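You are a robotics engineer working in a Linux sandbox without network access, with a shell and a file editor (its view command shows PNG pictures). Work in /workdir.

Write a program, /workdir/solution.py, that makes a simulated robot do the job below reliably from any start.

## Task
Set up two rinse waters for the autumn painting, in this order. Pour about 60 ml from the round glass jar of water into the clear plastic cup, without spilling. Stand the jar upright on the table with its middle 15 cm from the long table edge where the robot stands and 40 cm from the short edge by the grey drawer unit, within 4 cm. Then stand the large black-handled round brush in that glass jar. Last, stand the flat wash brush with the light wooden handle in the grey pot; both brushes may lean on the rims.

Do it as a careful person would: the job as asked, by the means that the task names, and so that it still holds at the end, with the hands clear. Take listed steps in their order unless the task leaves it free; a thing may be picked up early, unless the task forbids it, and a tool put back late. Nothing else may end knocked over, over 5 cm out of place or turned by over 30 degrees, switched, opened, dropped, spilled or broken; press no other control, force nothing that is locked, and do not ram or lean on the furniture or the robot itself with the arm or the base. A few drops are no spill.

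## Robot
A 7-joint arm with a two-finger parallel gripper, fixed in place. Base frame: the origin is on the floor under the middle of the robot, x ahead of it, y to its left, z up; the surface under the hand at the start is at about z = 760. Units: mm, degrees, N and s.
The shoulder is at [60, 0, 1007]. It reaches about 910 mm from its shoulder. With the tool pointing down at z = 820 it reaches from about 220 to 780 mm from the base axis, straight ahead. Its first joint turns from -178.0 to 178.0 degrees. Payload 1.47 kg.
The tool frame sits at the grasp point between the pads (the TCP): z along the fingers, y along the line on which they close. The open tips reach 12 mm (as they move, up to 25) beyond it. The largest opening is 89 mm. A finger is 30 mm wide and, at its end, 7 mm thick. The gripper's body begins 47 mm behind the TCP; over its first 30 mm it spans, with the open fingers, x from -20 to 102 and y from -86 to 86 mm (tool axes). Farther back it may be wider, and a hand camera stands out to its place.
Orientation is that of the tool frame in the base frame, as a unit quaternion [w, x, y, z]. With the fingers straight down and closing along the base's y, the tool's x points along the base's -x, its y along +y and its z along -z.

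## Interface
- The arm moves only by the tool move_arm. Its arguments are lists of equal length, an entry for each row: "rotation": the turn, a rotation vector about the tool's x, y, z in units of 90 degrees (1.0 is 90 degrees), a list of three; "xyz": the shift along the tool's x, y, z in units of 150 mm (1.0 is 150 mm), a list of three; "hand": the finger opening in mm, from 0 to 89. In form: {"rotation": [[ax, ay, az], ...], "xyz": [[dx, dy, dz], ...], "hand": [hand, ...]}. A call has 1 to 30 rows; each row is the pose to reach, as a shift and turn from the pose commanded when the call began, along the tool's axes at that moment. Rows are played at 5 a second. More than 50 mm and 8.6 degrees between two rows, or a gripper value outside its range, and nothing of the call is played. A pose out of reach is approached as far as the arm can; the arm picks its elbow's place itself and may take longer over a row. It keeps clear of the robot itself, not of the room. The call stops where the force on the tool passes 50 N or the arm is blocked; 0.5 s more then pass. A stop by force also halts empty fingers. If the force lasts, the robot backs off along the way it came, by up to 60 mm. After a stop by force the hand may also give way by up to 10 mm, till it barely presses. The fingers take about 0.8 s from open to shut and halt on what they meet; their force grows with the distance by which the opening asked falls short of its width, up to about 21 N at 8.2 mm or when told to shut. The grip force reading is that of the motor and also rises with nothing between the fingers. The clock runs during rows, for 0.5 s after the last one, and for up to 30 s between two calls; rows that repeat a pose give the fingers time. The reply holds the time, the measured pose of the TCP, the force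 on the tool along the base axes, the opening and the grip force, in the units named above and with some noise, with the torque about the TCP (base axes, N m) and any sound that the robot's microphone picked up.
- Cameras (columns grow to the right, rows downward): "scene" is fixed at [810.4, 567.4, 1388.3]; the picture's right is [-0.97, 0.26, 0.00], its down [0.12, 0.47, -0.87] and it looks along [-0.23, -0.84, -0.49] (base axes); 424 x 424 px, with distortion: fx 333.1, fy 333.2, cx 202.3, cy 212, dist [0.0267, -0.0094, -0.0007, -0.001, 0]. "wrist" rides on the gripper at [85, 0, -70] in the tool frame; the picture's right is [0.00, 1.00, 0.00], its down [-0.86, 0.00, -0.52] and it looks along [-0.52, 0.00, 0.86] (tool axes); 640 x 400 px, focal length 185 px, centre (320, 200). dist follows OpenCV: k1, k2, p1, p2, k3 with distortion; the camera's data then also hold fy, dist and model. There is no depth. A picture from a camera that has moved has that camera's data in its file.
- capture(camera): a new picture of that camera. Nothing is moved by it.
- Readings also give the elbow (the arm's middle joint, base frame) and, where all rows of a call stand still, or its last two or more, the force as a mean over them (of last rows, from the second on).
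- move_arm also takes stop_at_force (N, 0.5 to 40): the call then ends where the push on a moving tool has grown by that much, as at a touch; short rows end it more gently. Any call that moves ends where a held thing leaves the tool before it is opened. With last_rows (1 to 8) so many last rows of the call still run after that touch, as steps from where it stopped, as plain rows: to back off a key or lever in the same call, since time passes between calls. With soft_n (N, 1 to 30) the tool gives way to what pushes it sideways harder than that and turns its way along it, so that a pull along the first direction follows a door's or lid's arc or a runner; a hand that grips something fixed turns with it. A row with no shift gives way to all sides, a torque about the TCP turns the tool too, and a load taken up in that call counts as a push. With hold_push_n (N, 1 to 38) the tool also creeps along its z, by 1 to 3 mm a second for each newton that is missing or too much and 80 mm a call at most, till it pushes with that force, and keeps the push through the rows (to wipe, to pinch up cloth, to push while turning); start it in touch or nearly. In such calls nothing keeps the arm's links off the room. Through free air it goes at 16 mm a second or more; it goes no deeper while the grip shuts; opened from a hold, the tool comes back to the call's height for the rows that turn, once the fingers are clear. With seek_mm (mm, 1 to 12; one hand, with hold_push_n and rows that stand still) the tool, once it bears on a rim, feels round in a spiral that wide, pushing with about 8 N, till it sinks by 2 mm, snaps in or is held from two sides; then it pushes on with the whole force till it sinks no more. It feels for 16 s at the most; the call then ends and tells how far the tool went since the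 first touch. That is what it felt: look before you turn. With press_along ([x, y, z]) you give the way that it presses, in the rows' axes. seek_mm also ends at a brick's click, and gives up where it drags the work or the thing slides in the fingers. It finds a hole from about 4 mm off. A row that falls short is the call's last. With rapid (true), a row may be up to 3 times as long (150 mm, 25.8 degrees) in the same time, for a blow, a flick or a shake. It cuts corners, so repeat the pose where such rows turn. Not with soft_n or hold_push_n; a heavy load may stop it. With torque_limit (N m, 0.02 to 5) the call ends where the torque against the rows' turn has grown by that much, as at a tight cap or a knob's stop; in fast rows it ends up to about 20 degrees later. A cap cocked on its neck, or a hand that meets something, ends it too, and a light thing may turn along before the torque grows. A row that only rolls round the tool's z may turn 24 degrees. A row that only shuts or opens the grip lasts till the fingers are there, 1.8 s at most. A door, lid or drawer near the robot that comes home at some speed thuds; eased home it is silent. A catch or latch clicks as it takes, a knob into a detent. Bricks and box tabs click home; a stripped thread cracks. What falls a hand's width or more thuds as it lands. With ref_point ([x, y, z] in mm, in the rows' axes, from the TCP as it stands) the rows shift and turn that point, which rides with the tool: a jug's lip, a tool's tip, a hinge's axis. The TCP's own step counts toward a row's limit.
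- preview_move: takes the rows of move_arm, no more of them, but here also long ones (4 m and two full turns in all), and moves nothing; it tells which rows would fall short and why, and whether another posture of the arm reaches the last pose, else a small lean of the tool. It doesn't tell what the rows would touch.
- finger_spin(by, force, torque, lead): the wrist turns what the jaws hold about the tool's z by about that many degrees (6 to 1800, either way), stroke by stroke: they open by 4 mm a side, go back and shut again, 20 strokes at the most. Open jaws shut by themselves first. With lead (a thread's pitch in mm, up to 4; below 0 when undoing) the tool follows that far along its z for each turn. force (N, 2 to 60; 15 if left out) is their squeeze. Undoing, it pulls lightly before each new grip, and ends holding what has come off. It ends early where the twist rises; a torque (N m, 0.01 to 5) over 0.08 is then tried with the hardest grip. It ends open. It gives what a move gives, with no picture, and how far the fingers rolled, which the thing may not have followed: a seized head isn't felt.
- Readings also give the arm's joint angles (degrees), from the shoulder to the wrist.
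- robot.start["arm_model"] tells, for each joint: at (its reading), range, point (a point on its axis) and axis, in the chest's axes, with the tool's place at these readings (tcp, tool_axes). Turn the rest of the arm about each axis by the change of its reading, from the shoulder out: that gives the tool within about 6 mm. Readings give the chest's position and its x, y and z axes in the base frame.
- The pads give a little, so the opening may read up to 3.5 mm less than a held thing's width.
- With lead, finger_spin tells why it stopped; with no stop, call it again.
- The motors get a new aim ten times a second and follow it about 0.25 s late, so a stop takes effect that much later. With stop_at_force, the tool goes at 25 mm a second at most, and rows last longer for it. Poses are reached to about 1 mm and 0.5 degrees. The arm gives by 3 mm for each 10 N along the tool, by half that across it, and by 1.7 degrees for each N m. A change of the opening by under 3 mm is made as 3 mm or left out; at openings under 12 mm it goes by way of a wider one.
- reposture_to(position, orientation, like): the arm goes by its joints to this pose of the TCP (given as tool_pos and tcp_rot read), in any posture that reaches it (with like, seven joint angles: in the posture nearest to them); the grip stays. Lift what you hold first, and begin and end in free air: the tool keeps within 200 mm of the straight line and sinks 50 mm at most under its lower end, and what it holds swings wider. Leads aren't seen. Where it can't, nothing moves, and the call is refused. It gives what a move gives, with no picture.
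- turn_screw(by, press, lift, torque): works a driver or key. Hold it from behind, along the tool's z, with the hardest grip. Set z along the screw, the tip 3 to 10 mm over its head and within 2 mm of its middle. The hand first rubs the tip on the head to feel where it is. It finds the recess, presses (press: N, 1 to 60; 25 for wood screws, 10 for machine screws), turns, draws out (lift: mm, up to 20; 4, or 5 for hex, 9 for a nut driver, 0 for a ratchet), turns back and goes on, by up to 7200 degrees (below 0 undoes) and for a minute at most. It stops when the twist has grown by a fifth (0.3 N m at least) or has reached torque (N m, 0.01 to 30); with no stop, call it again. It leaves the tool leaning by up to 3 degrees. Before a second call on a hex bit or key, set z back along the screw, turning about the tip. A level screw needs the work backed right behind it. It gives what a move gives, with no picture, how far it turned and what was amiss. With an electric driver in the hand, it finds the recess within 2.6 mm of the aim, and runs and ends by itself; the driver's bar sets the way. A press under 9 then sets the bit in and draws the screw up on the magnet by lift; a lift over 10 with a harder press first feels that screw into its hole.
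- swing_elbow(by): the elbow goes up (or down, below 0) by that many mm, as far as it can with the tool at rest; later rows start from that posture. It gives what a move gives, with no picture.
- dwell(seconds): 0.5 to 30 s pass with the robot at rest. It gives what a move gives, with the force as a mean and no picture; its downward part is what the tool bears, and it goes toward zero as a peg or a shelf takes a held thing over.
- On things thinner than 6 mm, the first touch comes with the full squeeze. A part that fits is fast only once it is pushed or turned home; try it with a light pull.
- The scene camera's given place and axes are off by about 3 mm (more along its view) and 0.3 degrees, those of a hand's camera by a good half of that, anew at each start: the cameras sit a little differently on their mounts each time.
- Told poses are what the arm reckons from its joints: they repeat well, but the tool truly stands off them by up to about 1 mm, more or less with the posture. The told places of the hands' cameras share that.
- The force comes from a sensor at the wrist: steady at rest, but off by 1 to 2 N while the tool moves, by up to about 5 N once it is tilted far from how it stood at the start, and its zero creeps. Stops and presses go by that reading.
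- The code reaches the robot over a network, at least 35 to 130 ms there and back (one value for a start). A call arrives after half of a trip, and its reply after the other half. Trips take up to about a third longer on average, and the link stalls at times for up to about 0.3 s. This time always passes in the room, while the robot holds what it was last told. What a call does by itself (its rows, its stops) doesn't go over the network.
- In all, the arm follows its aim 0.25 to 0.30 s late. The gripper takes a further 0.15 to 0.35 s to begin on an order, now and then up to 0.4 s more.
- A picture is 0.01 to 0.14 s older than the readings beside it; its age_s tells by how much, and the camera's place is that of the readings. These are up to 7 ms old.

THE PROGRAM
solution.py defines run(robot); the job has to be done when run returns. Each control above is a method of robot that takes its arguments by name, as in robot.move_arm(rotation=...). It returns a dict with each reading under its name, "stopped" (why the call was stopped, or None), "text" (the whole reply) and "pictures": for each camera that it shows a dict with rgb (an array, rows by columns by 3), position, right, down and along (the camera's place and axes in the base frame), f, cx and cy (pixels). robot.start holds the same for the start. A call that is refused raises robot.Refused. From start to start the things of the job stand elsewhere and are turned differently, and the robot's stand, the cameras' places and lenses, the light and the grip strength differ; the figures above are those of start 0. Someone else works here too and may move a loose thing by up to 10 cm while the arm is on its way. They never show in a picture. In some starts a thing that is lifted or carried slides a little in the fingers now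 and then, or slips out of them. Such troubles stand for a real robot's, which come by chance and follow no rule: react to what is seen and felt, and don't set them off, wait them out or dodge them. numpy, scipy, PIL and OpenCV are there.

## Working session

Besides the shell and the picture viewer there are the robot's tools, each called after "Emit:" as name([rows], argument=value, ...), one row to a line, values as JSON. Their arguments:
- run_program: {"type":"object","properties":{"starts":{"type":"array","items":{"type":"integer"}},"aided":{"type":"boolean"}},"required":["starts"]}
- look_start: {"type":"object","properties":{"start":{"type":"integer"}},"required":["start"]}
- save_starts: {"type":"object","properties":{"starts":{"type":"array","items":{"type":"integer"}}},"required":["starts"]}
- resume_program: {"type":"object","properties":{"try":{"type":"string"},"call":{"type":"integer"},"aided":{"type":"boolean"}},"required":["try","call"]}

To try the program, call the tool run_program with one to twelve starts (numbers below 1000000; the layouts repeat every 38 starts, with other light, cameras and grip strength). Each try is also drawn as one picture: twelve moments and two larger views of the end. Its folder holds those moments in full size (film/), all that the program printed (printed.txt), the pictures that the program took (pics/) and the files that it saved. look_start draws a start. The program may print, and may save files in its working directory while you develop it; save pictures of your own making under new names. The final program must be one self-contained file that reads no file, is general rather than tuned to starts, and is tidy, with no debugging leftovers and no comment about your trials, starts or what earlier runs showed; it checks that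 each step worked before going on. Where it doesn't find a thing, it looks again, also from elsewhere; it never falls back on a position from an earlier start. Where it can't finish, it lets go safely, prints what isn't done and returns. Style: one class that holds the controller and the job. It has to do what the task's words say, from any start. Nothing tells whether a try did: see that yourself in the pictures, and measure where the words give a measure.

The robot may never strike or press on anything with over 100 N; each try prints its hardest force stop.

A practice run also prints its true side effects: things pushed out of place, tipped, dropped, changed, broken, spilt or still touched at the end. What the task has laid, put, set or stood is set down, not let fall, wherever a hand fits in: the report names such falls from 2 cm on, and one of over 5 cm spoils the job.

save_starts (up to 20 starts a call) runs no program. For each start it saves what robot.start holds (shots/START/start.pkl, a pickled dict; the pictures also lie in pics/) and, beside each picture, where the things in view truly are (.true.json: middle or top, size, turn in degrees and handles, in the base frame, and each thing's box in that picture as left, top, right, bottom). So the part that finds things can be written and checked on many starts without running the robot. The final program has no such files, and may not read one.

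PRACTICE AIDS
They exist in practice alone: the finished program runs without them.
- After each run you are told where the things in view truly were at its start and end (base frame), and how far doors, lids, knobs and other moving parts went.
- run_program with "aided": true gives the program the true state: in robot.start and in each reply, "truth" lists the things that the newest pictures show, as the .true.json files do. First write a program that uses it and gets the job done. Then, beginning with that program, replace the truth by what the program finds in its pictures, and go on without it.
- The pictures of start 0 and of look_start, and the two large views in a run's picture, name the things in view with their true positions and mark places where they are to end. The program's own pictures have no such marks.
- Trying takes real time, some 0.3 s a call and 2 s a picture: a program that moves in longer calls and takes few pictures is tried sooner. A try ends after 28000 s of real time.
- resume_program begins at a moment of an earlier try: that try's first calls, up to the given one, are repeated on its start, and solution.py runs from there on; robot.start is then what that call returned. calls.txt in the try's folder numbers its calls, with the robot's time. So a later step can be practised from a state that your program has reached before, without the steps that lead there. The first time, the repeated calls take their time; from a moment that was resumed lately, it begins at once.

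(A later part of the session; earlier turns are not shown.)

View /workdir/m.png

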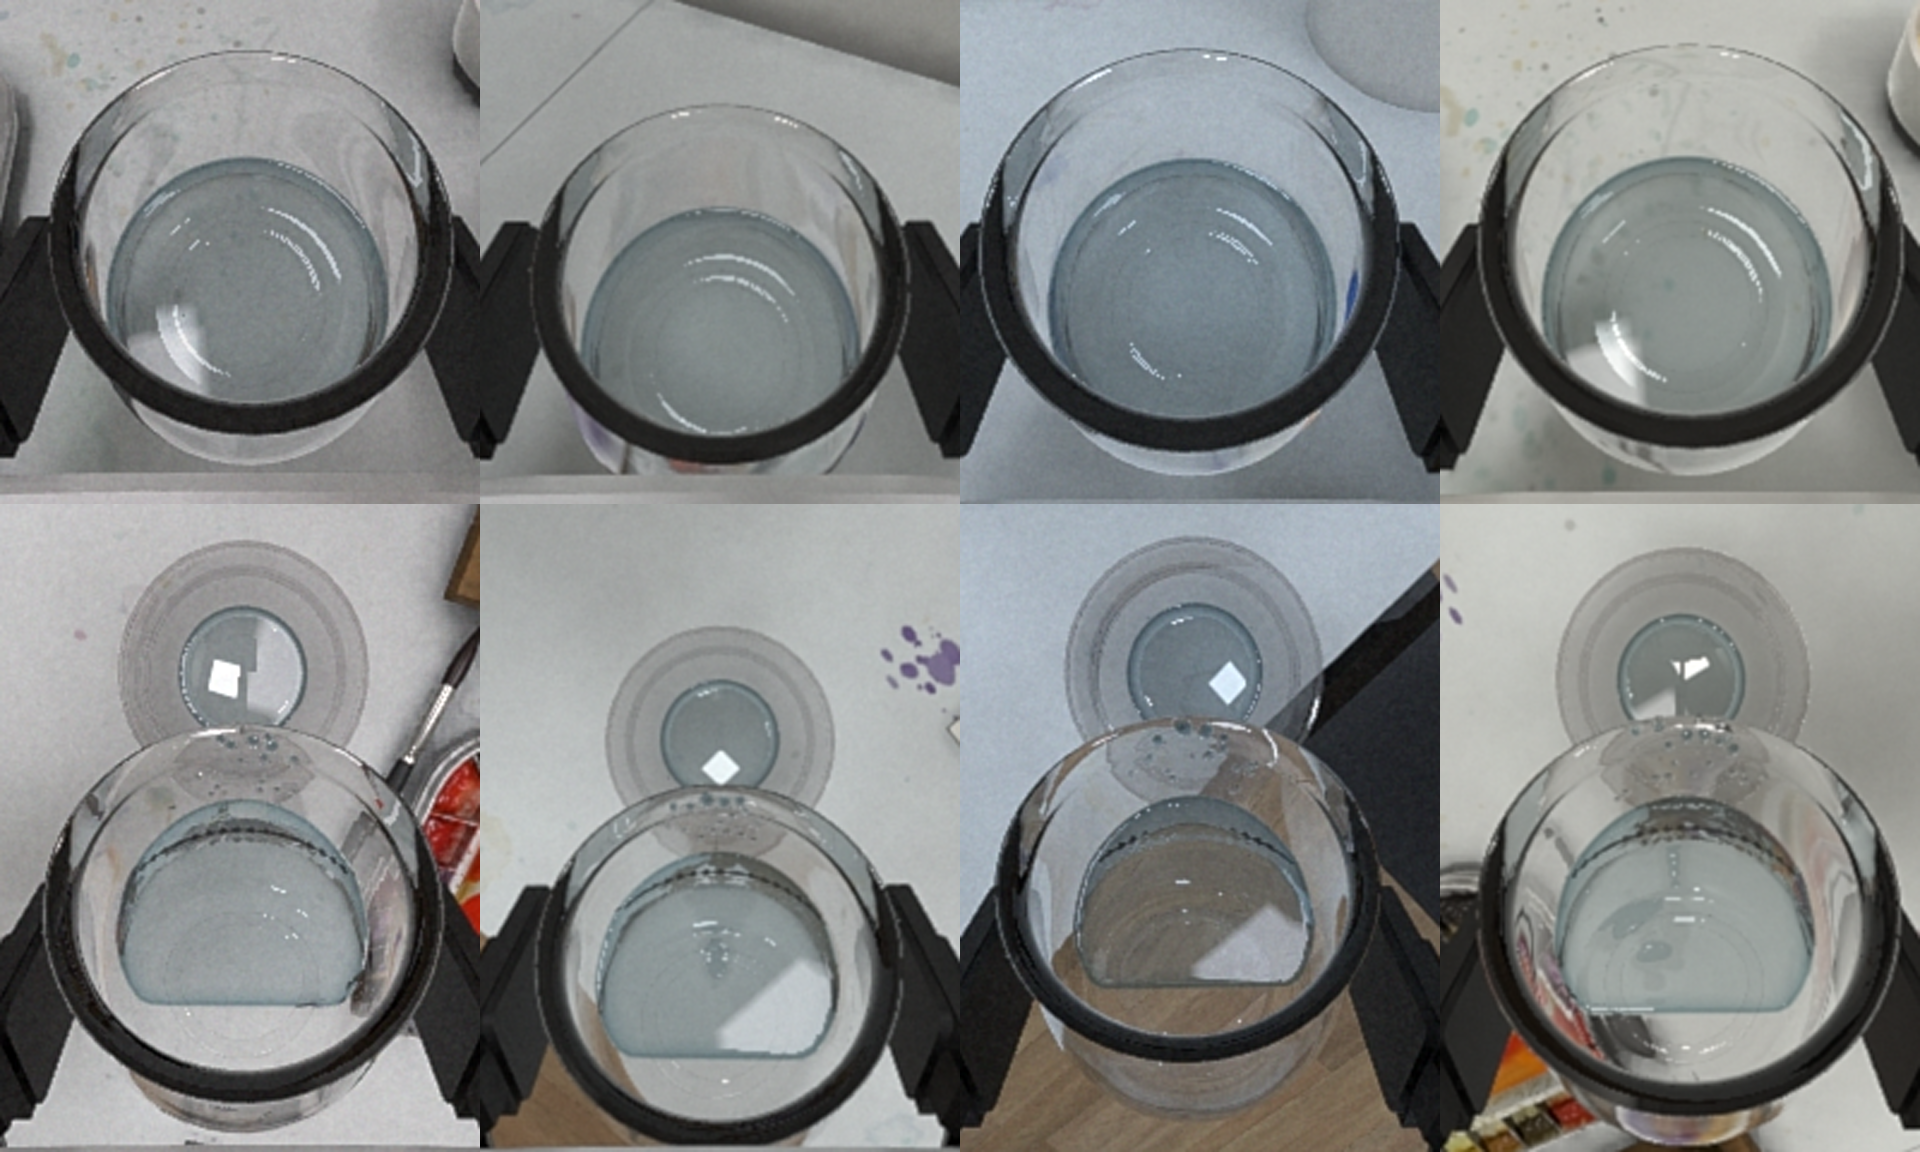

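```bash
cd /workdir; ls; ls dev runs; cat dev/main.py
```

```text
dev
m.png
m2.png
m_scene.png
m_wrist.png
pics
runs
shots
solution.py
start0
dev:
__pycache__
aided.py
allfake.sh
base.py
fake.py
iktest.py
kin.py
lay.py
lg.py
main.py
mont.py
ortho.py
shape.pkl
shape.py
summ.sh
t.py

runs:
003_start0
004_start0
005_start21
006_start21
007_start135
007_start173
007_start21
007_start211
007_start59
007_start97
008_start5
009_start0
009_start1
009_start2
009_start7
010_start0
010_start10
010_start2
010_start21
010_start30
010_start34
"""Sets up two rinse waters: pours from the jar into the cup, parks the jar, stands two brushes."""
import cv2
import numpy as np
from scipy import ndimage, optimize
from scipy.spatial.transform import Rotation

TABLE = 760.0                 # height of the table top
PARK = (150.0, 400.0)         # the jar's place, from the long and the short table edge
DOSE = 60.0                   # ml to pour
OPEN, SHUT = 89.0, 0.0
UNFIT = 1000.0                # the cost of a route that can't be taken
UP = np.array([0.0, 0.0, 1.0])

# Vessels: height and outer radius at the rim.
JAR_H, JAR_R = 96.0, 35.0
CUP_H, CUP_R = 96.0, 40.0
POT_H, POT_R = 120.0, 50.0
JAR_WALL = ([0, 4, 10, 20, 33, 55, 70, 83, 96], [29, 34, 38.5, 42, 43.5, 42.2, 40.3, 38, 35])

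LIP_AHEAD = -6.0              # the lip's place past the cup's middle: the stream carries forward
AIR = 1060.0                  # from this height on the hand is clear of what stands on the table
CARRY = TABLE + 235.0         # the height of the jar's rim on its way
SIDES = range(-150, 151, 15)  # headings from which the hand may come
CAMERA = np.array([85.0, 0.0, -70.0])
NARROW = 20.0                 # the opening for a brush
BRUSHES = {
    "round brush": {"vessel": "jar", "bristles down": True, "length": 235.0, "grip": 172.0, "area": (300, 700)},
    "flat brush": {"vessel": "pot", "bristles down": False, "length": 210.0, "grip": 160.0, "area": (330, 170)}}
# How a brush leans in a vessel: the floor's height, the foot's distance from the middle, the lean.
SEATS = {"jar": (9.0, 22.0, 27.5), "pot": (13.0, 34.0, 33.0)}

# Keep-out boxes of the room: (from, to) across the table, along it and in height,
# measured from the table corner by the drawer unit.
ROOM = np.array([
    (0, 950, 0, 1900, 0, 760), (343, 660, 595, 805, 0, 788),              # table, palette
    (450, 720, 165, 405, 0, 803), (620, 700, 40, 125, 0, 825),            # dishes, sponge, tape, tub
    (485, 575, 15, 135, 0, 985), (780, 950, 20, 300, 0, 1045),            # spray bottle, paper roll
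    (335, 950, -900, -33, 0, 906), (935, 1100, -900, 1900, 0, 2500),      # drawer unit, wall
    (315, 665, 850, 1110, 0, 808), (690, 950, 1100, 1900, 0, 900),        # easel foot, things behind it
    (325, 390, 846, 1265, 0, 850), (390, 450, 846, 1265, 0, 892),         # sloping drawing board
    (450, 510, 846, 1265, 0, 931), (510, 570, 846, 1265, 865, 968),
    (570, 622, 846, 1265, 915, 996), (500, 740, 925, 1050, 0, 1060)], float)
COLUMNS = ((60, 0, 68, 1070), (-121, 159, 35, 2000))             # the robot's foot and its pole

# Balls that cover the hand, in the tool frame: x, y, z, radius.
HAND = np.array([
    (0, 0, -250, 46), (0, 0, -205, 42), (0, 0, -165, 42), (0, -42, -168, 14),
    (0, 20, -125, 38), (0, -20, -125, 38), (0, 24, -92, 33), (0, -24, -92, 33),
    (0, 30, -62, 25), (0, -30, -62, 25), (-42, 0, -110, 22), (-42, 0, -90, 22),
    (90, 0, -80, 20), (58, 0, -105, 10)], float)


class Setback(Exception):
    """A step did not work out."""


# ---------------------------------------------------------------- poses

def pose(place=(0, 0, 0), yaw=0.0, tilt=0.0, roll=0.0):
    """A 4 x 4 pose whose z axis is tilted from the vertical toward the heading yaw."""
    out = np.eye(4)
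    out[:3, :3] = Rotation.from_euler("ZYZ", [yaw, tilt, roll], degrees=True).as_matrix()
    out[:3, 3] = place
    return out


def pointing(place, yaw, pitch):
    """The tool pointing pitch degrees below the heading yaw, with its camera on top."""
    return pose(place, yaw, 90 + pitch, 180)


def shifted(start, by):
    out = np.array(start)
    out[..., :3, 3] += by
    return out


def backed(tool, by):
    return shifted(tool, -by * tool[:3, 2])


def between(a, b, parts):
    """Poses on the straight way from a to b (single or stacked), at the given fractions."""
    parts = np.asarray(parts, float)
    turn = Rotation.from_matrix((np.swapaxes(a[..., :3, :3], -1, -2) @ b[..., :3, :3]).reshape(-1, 3, 3))
    steps = turn.as_rotvec().reshape(a.shape[:-2] + (1, 3)) * parts[:, None]
    out = np.repeat(a[..., None, :, :], len(parts), -3)
    out[..., :3, :3] = out[..., :3, :3] @ Rotation.from_rotvec(steps.reshape(-1, 3)).as_matrix().reshape(
        steps.shape + (3,))
    out[..., :3, 3] += (b - a)[..., None, :3, 3] * parts[:, None]
    return out


def apart(a, b):
    """Distance (mm) and angle (degrees) between two poses."""
    angle = Rotation.from_matrix(a[:3, :3].T @ b[:3, :3]).magnitude()
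    return np.linalg.norm(a[:3, 3] - b[:3, 3]), np.degrees(angle)


def heading(vector):
    return np.degrees(np.arctan2(vector[1], vector[0]))


def level(yaw):
    return np.array([np.cos(np.radians(yaw)), np.sin(np.radians(yaw)), 0.0])


def at(xy, z):
    return np.array([xy[0], xy[1], z], float)


def wrapped(angle):
    return (angle + 180.0) % 360.0 - 180.0


def lip_height(tilt, ahead, clear=8.0):
    """How far over the cup's rim the jar's lip must be for the jar's wall to clear that rim."""
    h = np.linspace(0, JAR_H, 49)
    out, down = np.interp(h, *JAR_WALL) - JAR_R, JAR_H - h
    sin, cos = np.sin(np.radians(tilt)), np.cos(np.radians(tilt))
    inside = out * cos - down * sin + ahead + CUP_R + 2
    room = np.sqrt(np.maximum(clear ** 2 - np.minimum(inside, 0) ** 2, 0))
    return np.max((out * sin + down * cos + room)[inside > -clear])


class RinseWaters:
    """The arm's controller and the job."""

    def __init__(self, robot):
        self.robot = robot
        self.hand = OPEN
        self.note(robot.start)
        model = robot.start["arm_model"]
        chest = np.array(robot.start["chest position"])
        self.joint_zero = np.array(model["at"])
        self.joint_axis = np.array(model["axis"]) / np.linalg.norm(model["axis"], axis=1)[:, None]
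        self.joint_point = np.array(model["point"]) + chest
        self.joint_range = np.array(model["range"])
        self.joint_range[3], self.joint_range[5] = (-15, 165), (-92, 140)    # short of folding onto itself
        self.tool_zero = pose(np.array(model["tcp"]) + chest)
        self.tool_zero[:3, :3] = Rotation.from_matrix(np.transpose(model["tool_axes"])).as_matrix()
        self.corner = None            # pose of the table corner: x across the table, y along it
        self.place = {}               # where the jar, the cup and the pot stand
        self.bulk = {"jar": (40, TABLE + JAR_H), "cup": (CUP_R, TABLE + CUP_H), "pot": (POT_R, TABLE + POT_H)}
        self.random = np.random.default_rng(0)

    # ------------------------------------------------------------ motion

    def note(self, reply):
        w, x, y, z = reply["tcp_rot"]
        self.tool = pose(reply["tool_pos"])
        self.tool[:3, :3] = Rotation.from_quat([x, y, z, w]).as_matrix()
        self.joints = np.array(reply["joint angles"])
        self.gap = reply["finger_gap"]
        self.reply = reply

    def play(self, rows, hand=None, **options):
        """Plays tool poses as rows; returns why the arm stopped, or None."""
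        self.hand = self.hand if hand is None else hand
        for first in range(0, len(rows), 30):
            local = np.linalg.inv(self.tool) @ np.array(rows[first:first + 30])
            self.note(self.robot.move_arm(
                rotation=(Rotation.from_matrix(local[:, :3, :3]).as_rotvec() / (np.pi / 2)).tolist(),
                xyz=(local[:, :3, 3] / 150).tolist(), hand=[float(self.hand)] * len(local), **options))
            if self.reply["stopped"]:
                return self.reply["stopped"]
        return None

    def move(self, *stations, step=42.0, turn=7.5, smooth=False, hand=None):
        """Goes through the stations in straight lines; smooth legs start and end gently."""
        rows, last = [], self.tool
        for station in stations:
            length, angle = apart(last, station)
            if length < 0.01 and angle < 0.01 and station is not stations[-1]:
                continue
            count = int(np.ceil(max(length / step, angle / turn, 0.5) * (1.6 if smooth else 1)))
            parts = np.arange(1, count + 1) / count
            rows += list(between(last, station, (1 - np.cos(np.pi * parts)) / 2 if smooth else parts))
            last = station
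            if smooth or station is stations[-1]:
                stopped, rows = self.play(rows, hand), []
                if stopped:
                    raise Setback(f"the arm stopped: {stopped}")
        length, angle = apart(self.tool, last)
        if length > 12 or angle > 4:
            raise Setback("the arm fell short of its aim")

    def feel(self, target, force):
        """Creeps toward the target; tells whether something was touched on the way."""
        count = int(apart(self.tool, target)[0] / 3) + 1
        return bool(self.play(between(self.tool, target, np.arange(1, count + 1) / count), stop_at_force=force))

    def grip(self, opening):
        self.play([self.tool], opening)

    def take_posture(self, target, joints):
        x, y, z, w = Rotation.from_matrix(target[:3, :3]).as_quat()
        self.note(self.robot.reposture_to(position=target[:3, 3].tolist(), orientation=[w, x, y, z],
                                          like=joints.tolist()))

    # ------------------------------------------------------------ planning

    def links(self, joints):
        """Tool poses, joint axes and joint points for a stack of joint angles."""
        angle = np.radians(joints - self.joint_zero)
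        turn, shift = np.tile(np.eye(3), (len(joints), 1, 1)), np.zeros((len(joints), 3))
        axes, points = [], []
        for i, (axis, point) in enumerate(zip(self.joint_axis, self.joint_point)):
            axes.append(turn @ axis)
            points.append(turn @ point + shift)
            cross = np.cross(np.eye(3), axis)
            turn = turn @ (np.eye(3) + np.sin(angle[:, i, None, None]) * cross
                           + (1 - np.cos(angle[:, i, None, None])) * (cross @ cross))
            shift = points[-1] - turn @ point
        tool = np.tile(np.eye(4), (len(joints), 1, 1))
        tool[:, :3, :3], tool[:, :3, 3] = turn, shift
        return tool @ self.tool_zero, np.stack(axes, 1), np.stack(points, 1)

    def solve(self, joints, targets, rounds, damping=4.0):
        """Least joint motion toward the targets, as the arm does it; also gives what is missing."""
        for left in range(rounds, -1, -1):
            tool, axes, points = self.links(joints)
            twist = Rotation.from_matrix(targets[:, :3, :3] @ tool[:, :3, :3].transpose(0, 2, 1)).as_rotvec()
            error = np.hstack([(targets - tool)[:, :3, 3], 200 * twist])
            if not left:
                return joints, np.linalg.norm(error, axis=1)
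            effect = np.concatenate([np.cross(axes, tool[:, None, :3, 3] - points), 200 * axes], 2)
            normal = effect.transpose(0, 2, 1) @ effect + damping ** 2 * np.eye(6)
            step = np.degrees(effect @ np.linalg.solve(normal, error[..., None]))[..., 0]
            joints = joints + step * (25 / np.maximum(np.abs(step).max(1, keepdims=True), 25))

    def clearance(self, joints, opening, load=(), skip=()):
        """Least distance of the arm, the hand and its load from the room and the robot's foot."""
        tool, axes, points = self.links(joints)
        shoulder, elbow, wrist = points[:, 1], points[:, 3], points[:, 4]
        fingers = [ball for side in (-1, 1) for ball in (
            (0, side * (0.34 * opening + 42), -38 - 0.33 * opening, 15),
            (0, side * (opening / 2 + 7), -20 - opening / 8, 11),
            (8, side * (opening / 2 + 6), 1 - opening / 8, 7), (-8, side * (opening / 2 + 6), 1 - opening / 8, 7))]
        balls = np.array([*HAND, *fingers, *load])
        arm = [(0.35 * shoulder + 0.65 * elbow, 72), (elbow + 35 * axes[:, 3], 60), (elbow - 25 * axes[:, 3], 60),
               (wrist - 290 * axes[:, 4] + 15 * axes[:, 3], 58), (wrist - 235 * axes[:, 4], 48),
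               (wrist - 190 * axes[:, 4], 46), (wrist - 150 * axes[:, 4], 44),
               (wrist - 100 * axes[:, 4] - 40 * axes[:, 5], 38), (wrist - 50 * axes[:, 4] - 58 * axes[:, 5], 36),
               (wrist - 52 * axes[:, 5], 42), (wrist + 5 * axes[:, 5], 44),
               ((wrist + tool[:, :3, 3] - 205 * tool[:, :3, 2]) / 2, 42)]
        centres = np.concatenate([np.stack([centre for centre, _ in arm], 1),
                                  balls[:, :3] @ tool[:, :3, :3].transpose(0, 2, 1) + tool[:, None, :3, 3]], 1)
        radii = np.r_[[radius for _, radius in arm], balls[:, 3]]
        x, y, z = np.moveaxis(centres, -1, 0)
        free = np.full(x.shape, 1e3)
        if self.corner is not None:
            u, v, _ = np.moveaxis((centres - self.corner[:3, 3]) @ self.corner[:3, :3], -1, 0)
            for u0, u1, v0, v1, z0, z1 in ROOM:
                free = np.minimum(free, np.sqrt((u - np.clip(u, u0, u1)) ** 2 + (v - np.clip(v, v0, v1)) ** 2
                                                + (z - np.clip(z, z0, z1)) ** 2))
        posts = [(*xy, *self.bulk[name]) for name, xy in self.place.items() if name not in skip]
        for i, (px, py, radius, top) in enumerate([*COLUMNS, *posts]):
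            away = np.hypot(np.maximum(np.hypot(x - px, y - py) - radius, 0), np.maximum(z - top, 0))
            first = 3 if i == 0 else 0
            free[:, first:] = np.minimum(free, away)[:, first:]
        for part in (0.0, 0.35):
            upper_arm = (shoulder + part * (elbow - shoulder))[:, None]
            free[:, 8:] = np.minimum(free, np.linalg.norm(centres - upper_arm, axis=2) - 90)[:, 8:]
        self.worst = (free - radii).argmin(1)
        return (free - radii).min(1)

    def judge(self, routes, joints, opening, load=(), skip=()):
        """Follows each route from its joint angles: the costs (over UNFIT: unfit) and the last angles."""
        routes = np.array(routes)
        joints = np.broadcast_to(joints, (len(routes), 7))
        routes = np.concatenate([self.links(joints)[0][:, None], routes], 1)
        room, slack = np.full((2, len(routes)), 1e3)
        least_room = np.minimum(self.clearance(joints, opening, load, skip) - 2, 0)
        fault, travel = np.zeros((2, len(routes)))
        for leg in range(routes.shape[1] - 1):
            a, b = routes[:, leg], routes[:, leg + 1]
            size = np.linalg.norm((b - a)[:, :3] * [250, 250, 250, 1], axis=(1, 2)).max()
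            count = int(np.clip(size / 55, 2, 14))
            for targets in np.moveaxis(between(a, b, np.arange(1, count + 1) / count), 1, 0):
                before = joints
< truncated lines 333-405 >
...), turn, slope - 13)
            eye = at(xy, TABLE + 40) - away * pointing((0, 0, 0), turn, slope)[:3, 2]
            routes.append([shifted(target, eye - target[:3, :3] @ CAMERA)])
        self.rise()
        if self.hand != OPEN:
            self.grip(OPEN)
        self.prepare(routes, [option[3] for option in options], self.hand)
        return self.look()

    def look(self):
        return self.robot.capture(camera="wrist")["pictures"]["wrist"]

    def rise(self):
        """Takes the empty hand up into free air."""
        if self.tool[2, 3] < AIR - 10:
            inward = -level(heading(self.tool[:3, 3] - self.joint_point[1]))
            routes = [[shifted(self.tool, (AIR - self.tool[2, 3]) * UP + by * inward)] for by in (0, 60, 150, -80)]
            self.move(*routes[np.argmin(self.judge(routes, self.joints, self.hand)[0])])

    def survey(self):
        self.prepare([[pointing((400, -150, 1150), yaw, 65)] for yaw in (-20, -10)], 0, OPEN)
        self.find_corner([self.look()])
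        pictures = [self.view(self.on_table(170, 200), 380), self.view(self.on_table(150, 620), 380)]
        self.find_corner(pictures)
        for name in ("pot", "cup"):
            self.place[name] = self.find(name, pictures)

    # ------------------------------------------------------------ the jar

    def jar_grasps(self, xy):
        """Ways to take the jar from the side: their costs, their routes, and how far to draw it in.

        A route ends with two grips. The first, high on the taper, centres the jar and draws it in
        if it stands far off. The second, by the belly, holds it near its centre of mass."""
        toward = heading(at(xy, 0) - self.joint_point[1])
        costs, routes, pulls = [], [], []
        for pitch, height, nearest in ((28, 60, 8.5), (20, 60, 5.0), (12, 60, 2.0), (20, 68, 1.5), (12, 68, 0.0)):
            for turn in (0, -9, 9, -18, 18, 26, 34, 42):
                for short in np.arange(nearest, 17, 2.0):
                    grasp = pointing(at(xy, TABLE + height) - short * level(toward + turn), toward + turn, pitch)
                    wrist = grasp[:3, 3] - 247 * grasp[:3, 2] - self.joint_point[1]
                    along = wrist @ grasp[:3, 2]
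                    if np.hypot(along, np.sqrt(wrist @ wrist - along ** 2) - 76) < 647:
                        break
                else:
                    continue
                high = shifted(grasp, (80 - height) * UP)
                hover = shifted(backed(high, 120), 15 * UP)
                for aside in (0, 60):
                    side = -aside * self.corner[:3, 1]
                    costs.append((short - nearest) + abs(pitch - 20) / 4 + (height - 60) + abs(turn) / 8 + aside / 30)
                    routes.append([shifted(backed(hover, 80), 110 * UP + 2 * side), shifted(hover, side),
                                   shifted(backed(high, 58), 4 * UP), high, grasp])
                    pulls.append((nearest - short) * level(toward + turn))
        if not routes:
            raise Setback("the jar is out of reach")
        return costs, routes, pulls

    def pouring(self, held, yaw, tilt):
        """The tool's pose with the jar tilted and its lip over the cup."""
        jar = pose(yaw=yaw, tilt=tilt)
        lip = at(self.place["cup"], TABLE + CUP_H + lip_height(tilt, LIP_AHEAD)) + LIP_AHEAD * level(yaw)
        return shifted(jar, lip - JAR_R * jar[:3, 0]) @ np.linalg.inv(held)

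    def plan_carry(self, joints, held, tails, sequel=None):
        """Which tail to take, and a way to its first pose that keeps the jar upright; also the cost."""
        tails = np.array(tails)
        tool = self.links(joints[None])[0][0]
        load = [(*(held @ [0, 0, -depth, 1])[:3], radius) for depth, radius in ((18, 42), (52, 45))]
        up = max(CARRY - (tool @ held)[2, 3], 0) * UP
        inward = -level(heading(tool[:3, 3] - self.joint_point[1]))
        lifts = [shifted(tool, up + back * inward - aside * self.corner[:3, 1])
                 for aside, back in ((0, 0), (110, 50), (0, -60))]
        leads, best = [[lift, lift] for lift in lifts], (np.inf, None, None)
        for patience in (35, 50, 70, 100, 200):
            lead_cost, there = self.judge(leads, joints, 84, load, ["jar", "cup"])
            lead, tail = np.divmod(np.arange(len(leads) * len(tails)), len(tails))
            cost, there = self.judge(tails[tail, :1], there[lead], 84, load, ["jar", "cup"])
            r1 = self.report
            cost += lead_cost[lead] + self.judge(tails[tail, 1:], there, OPEN, skip=["jar"])[0]
            r2 = self.report
            tried = set()
            for k in np.argsort(cost):
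                if cost[k] > min(best[0], UNFIT) or len(tried) == 4:
                    break
                if tail[k] // 2 not in tried:
                    tried.add(tail[k] // 2)
                    total = (cost[k] + min(sequel(there[k]), UNFIT / 2)) / 2 if sequel else cost[k]
                    if total < best[0]:
                        best = total, tail[k], [*leads[lead[k]], tails[tail[k], 0]]
                        self.last = (patience, cost[k], tail[k], r1[k], r2[k])
            if best[0] < patience:
                break
            spots = self.random.uniform([100, 250, -130], [520, 750, 130], (9, 3))
            leads = [[lifts[k % 3], pose(at(self.on_table(u, v), CARRY + 30), heading(self.on_table(u, v)) + turn)
                      @ np.linalg.inv(held)] for k, (u, v, turn) in enumerate(spots)]
        return best

    def carry(self, held, tails, sequel=None):
        """Carries the jar upright to the start of the tail that suits the arm best; gives its index."""
        cost, index, way = self.plan_carry(self.joints, held, tails, sequel)
        self.planned('carry', cost, *self.last)
        if way is None:
            raise Setback("no clear way was found for the jar")
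        self.move(*way, step=34, turn=6, smooth=True)
        return index

    def park_tails(self, held, xy):
        tails = []
        for yaw in SIDES:
            down = pose(at(xy, TABLE + JAR_H), yaw) @ np.linalg.inv(held)
            away = shifted(backed(down, 70), 25 * UP)
            tails.append([shifted(down, (CARRY - TABLE - JAR_H) * UP), down, away, shifted(away, 110 * UP)])
        return tails

    def pour_tails(self, held):
        return [[shifted(self.pouring(held, yaw, 0), 25 * UP)] + [self.pouring(held, yaw, tilt) for tilt in (30, 58, 88)]
                for yaw in SIDES]

    def take_jar(self):
        """Finds the jar, grips it and lifts it a little; gives the pose of its rim in the tool frame."""
        xy = self.find("jar", [self.view(self.on_table(660, 560), 420, 62)])
        self.place["jar"] = xy
        costs, routes, pulls = self.jar_grasps(xy)

        def lifted(k, joints):
            grasp = routes[k][-1]
            held = self.held_jar(grasp, xy + pulls[k][:2])
            last = self.judge([[shifted(grasp, 35 * UP)]], joints, 80, skip=["jar"])[1][0]
            return self.plan_carry(last, held, self.pour_tails(held))[0]

        best = self.prepare(routes, costs, OPEN, lifted, ["jar"])
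        route, pull = np.array(routes[best]), pulls[best]
        for k in range(4):
            self.move(route[k], step=(42, 42, 25, 16)[k], hand=OPEN)
            seen = self.find("jar", [self.look()], xy)
            if np.linalg.norm(seen - xy) > 15:
                self.place["jar"] = seen
                self.move(*route[k::-1])
                raise Setback("the jar is not where it was")
            route, xy = shifted(route, at(seen - xy, 0)), seen
        self.move(route[3], step=10)
        self.grip(SHUT)
        if not 70 < self.gap < 87:
            raise Setback("the jar is not in the fingers")
        self.planned('pre', self.gap, pull, np.degrees(np.arcsin(-self.tool[2, 2])))
        if np.linalg.norm(pull) > 1:
            self.move(shifted(self.tool, pull), step=5)
        self.grip(OPEN)
        self.move(route[4], step=10)
        self.look()
        self.grip(SHUT)
        held = self.held_jar(self.tool, xy + pull[:2])
        self.move(shifted(self.tool, 35 * UP), step=16, smooth=True)
        return held

    @staticmethod
    def held_jar(tool, xy):
        return np.linalg.inv(tool) @ pose(at(xy, TABLE + JAR_H), heading(tool[:3, 2]))

    def tilt(self, held, yaw, start, end, rate):
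        count = int(np.ceil(abs(end - start) * 5 / rate))
        return [self.pouring(held, yaw, tilt) for tilt in np.linspace(start, end, count + 1)[1:]]

    def pour(self, held):
        self.look()
        parking = self.park_tails(held, self.on_table(*PARK))
        yaw = SIDES[self.carry(held, self.pour_tails(held), lambda joints: self.plan_carry(joints, held, parking)[0])]
        self.look()
        self.play(self.tilt(held, yaw, 0, 45, 20))
        self.place["cup"] = self.find("cup", [self.look()], self.place["cup"])
        self.play(self.tilt(held, yaw, 45, 50, 20))
        self.note(self.robot.dwell(seconds=1.5))
        self.look()
        end = 77
        self.play(self.tilt(held, yaw, 50, end, 10) + [self.pouring(held, yaw, end)] * 6 + self.tilt(held, yaw, end, 45, 35))
        self.look()
        self.play(self.tilt(held, yaw, 45, 50, 20))
        self.note(self.robot.dwell(seconds=1.5))
        self.look()
        self.play(self.tilt(held, yaw, 50, 0, 25))
        self.move(shifted(self.tool, 12 * UP))

    def park_jar(self, held):
        self.look()
        goal = self.on_table(*PARK)
        tails = self.park_tails(held, goal)
        _, down, away, clear = tails[self.carry(held, tails)]
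        self.move(shifted(down, 8 * UP), step=34, turn=6, smooth=True)
        if not self.feel(shifted(down, -8 * UP), 2.0):
            raise Setback("the jar did not meet the table")
        self.grip(OPEN)
        self.place["jar"] = goal
        self.move(away, step=20)
        self.move(clear)
        self.place["jar"] = self.find("jar", [self.look()], goal)

    # ------------------------------------------------------------ the brushes

    def brush_grasps(self, name, tip, butt):
        """Ways to pick up a lying brush: costs, routes, and the brush's pose in the tool frame.

        A brush's frame sits at the end that goes down into the vessel, with z along the brush."""
        costs, routes, holds = [], [], []
        ends = (tip, butt) if BRUSHES[name]["bristles down"] else (butt, tip)
        for penalty, (low, high) in ((0, ends), (30, ends[::-1])):
            brush = pose(at(low, TABLE + 6), heading(high - low), 90)
            for lean in (10, 3, 20):
                for cant in (0, -7, 7, -14, 14, -22, 22):
                    sin, cos = np.sin(np.radians(lean)), np.cos(np.radians(lean))
                    hold = pose((0, 0, BRUSHES[name]["grip"]), cant, 90 + lean)
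                    hold = backed(hold, (25 * cos + 15 * sin - 4.5) / cos + abs(cant) / 5)
                    grasp = brush @ hold
                    inward = -level(heading(grasp[:3, 3] - self.joint_point[1]))
                    far = np.clip(np.linalg.norm(grasp[:2, 3]) - 600, 0, 140)
                    costs.append(penalty + abs(lean - 10) / 2 + cant ** 2 / 16)
                    routes.append([shifted(grasp, 270 * UP + far * inward),
                                   shifted(backed(grasp, 60), 65 * UP + far / 5 * inward), backed(grasp, 30), grasp])
                    holds.append(np.linalg.inv(hold))
        return costs, routes, holds

    def stand_routes(self, held, vessel):
        """Ways to put the brush into the vessel, leaning toward various sides."""
        floor, foot, lean = SEATS[vessel]
        middle = at(self.place[vessel], TABLE + floor)
        rim = self.bulk[vessel][1]
        routes = []
        for yaw in range(-180, 180, 15):
            def brush(out, up, tilt):
                return pose(middle - out * level(yaw) + up * UP, yaw, tilt) @ np.linalg.inv(held)
            seated = brush(foot, 0, lean)
            axis = level(yaw) * np.sin(np.radians(lean)) + UP * np.cos(np.radians(lean))
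            over = brush(-4, rim + 22 - middle[2], lean - 10)
            routes.append([shifted(over, 45 * UP), over, brush(foot / 2, 40, lean - 8),
                           shifted(seated, 9 * axis), seated, shifted(backed(seated, 45), 15 * UP)])
        return routes

    def take_brush(self, name):
        """Finds the brush and grips it; gives its pose in the tool frame."""
        ends = self.find_brush(name, [self.view(self.on_table(*BRUSHES[name]["area"]), 330)])
        costs, routes, holds = self.brush_grasps(name, *ends)
        self.rise()
        self.grip(NARROW)
        best = self.prepare(routes, costs, NARROW)
        for k in (1, 2):
            self.move(routes[best][k], hand=NARROW)
            seen = self.find_brush(name, [self.look()], ends)
            if np.linalg.norm(seen - ends, axis=1).max() > 15:
                self.move(routes[best][1])
                raise Setback("the brush is not where it was")
            ends = seen
            routes = self.brush_grasps(name, *ends)[1]
        grasp = routes[best][3]
        self.move(backed(grasp, 8), step=15)
        touched = self.feel(backed(grasp, -6), 3.0)
        self.planned('touch', touched, (np.linalg.inv(grasp) @ self.tool)[:3, 3])
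        self.move(backed(self.tool, 0.8))
        self.grip(SHUT)
        if self.gap < 2.5:
            raise Setback("the brush is not in the fingers")
        held = np.linalg.inv(self.tool) @ grasp @ holds[best]
        self.look()
        self.move(*routes[best][2::-1], step=30)
        return held

    def stand_brush(self, name):
        vessel = BRUSHES[name]["vessel"]
        held = self.take_brush(name)
        self.look()
        routes = self.stand_routes(held, vessel)
        load = [(*(held @ [0, 0, along, 1])[:3], 7) for along in (0, 45, 90, 220)]
        route = routes[self.prepare(routes, 0, 30, load=load)]
        self.find(vessel, [self.look()], self.place[vessel])
        self.robot.capture(camera="scene")
        self.move(*route[1:4], step=20, turn=4)
        self.look()
        touched = self.feel(between(route[3], route[4], [1.8])[0], 1.2)
        self.planned('seat', touched, (np.linalg.inv(route[4] @ held) @ self.tool @ held)[:3, 3])
        self.look()
        self.grip(32)
        self.move(route[5], step=15)
        self.look()
        self.rise()

    # ------------------------------------------------------------ the job

    def attempt(self, step, *arguments):
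        for _ in range(4):
            try:
                return step(*arguments)
            except Setback as setback:
                print("setback:", setback)
                self.grip(max(self.hand, NARROW))
                self.rise()
        raise Setback("gave up")

    def run(self):
        self.survey()
        held = self.attempt(self.take_jar)
        self.pour(held)
        self.park_jar(held)
        for name in BRUSHES:
            self.attempt(self.stand_brush, name)


def run(robot):
    RinseWaters(robot).run()
```

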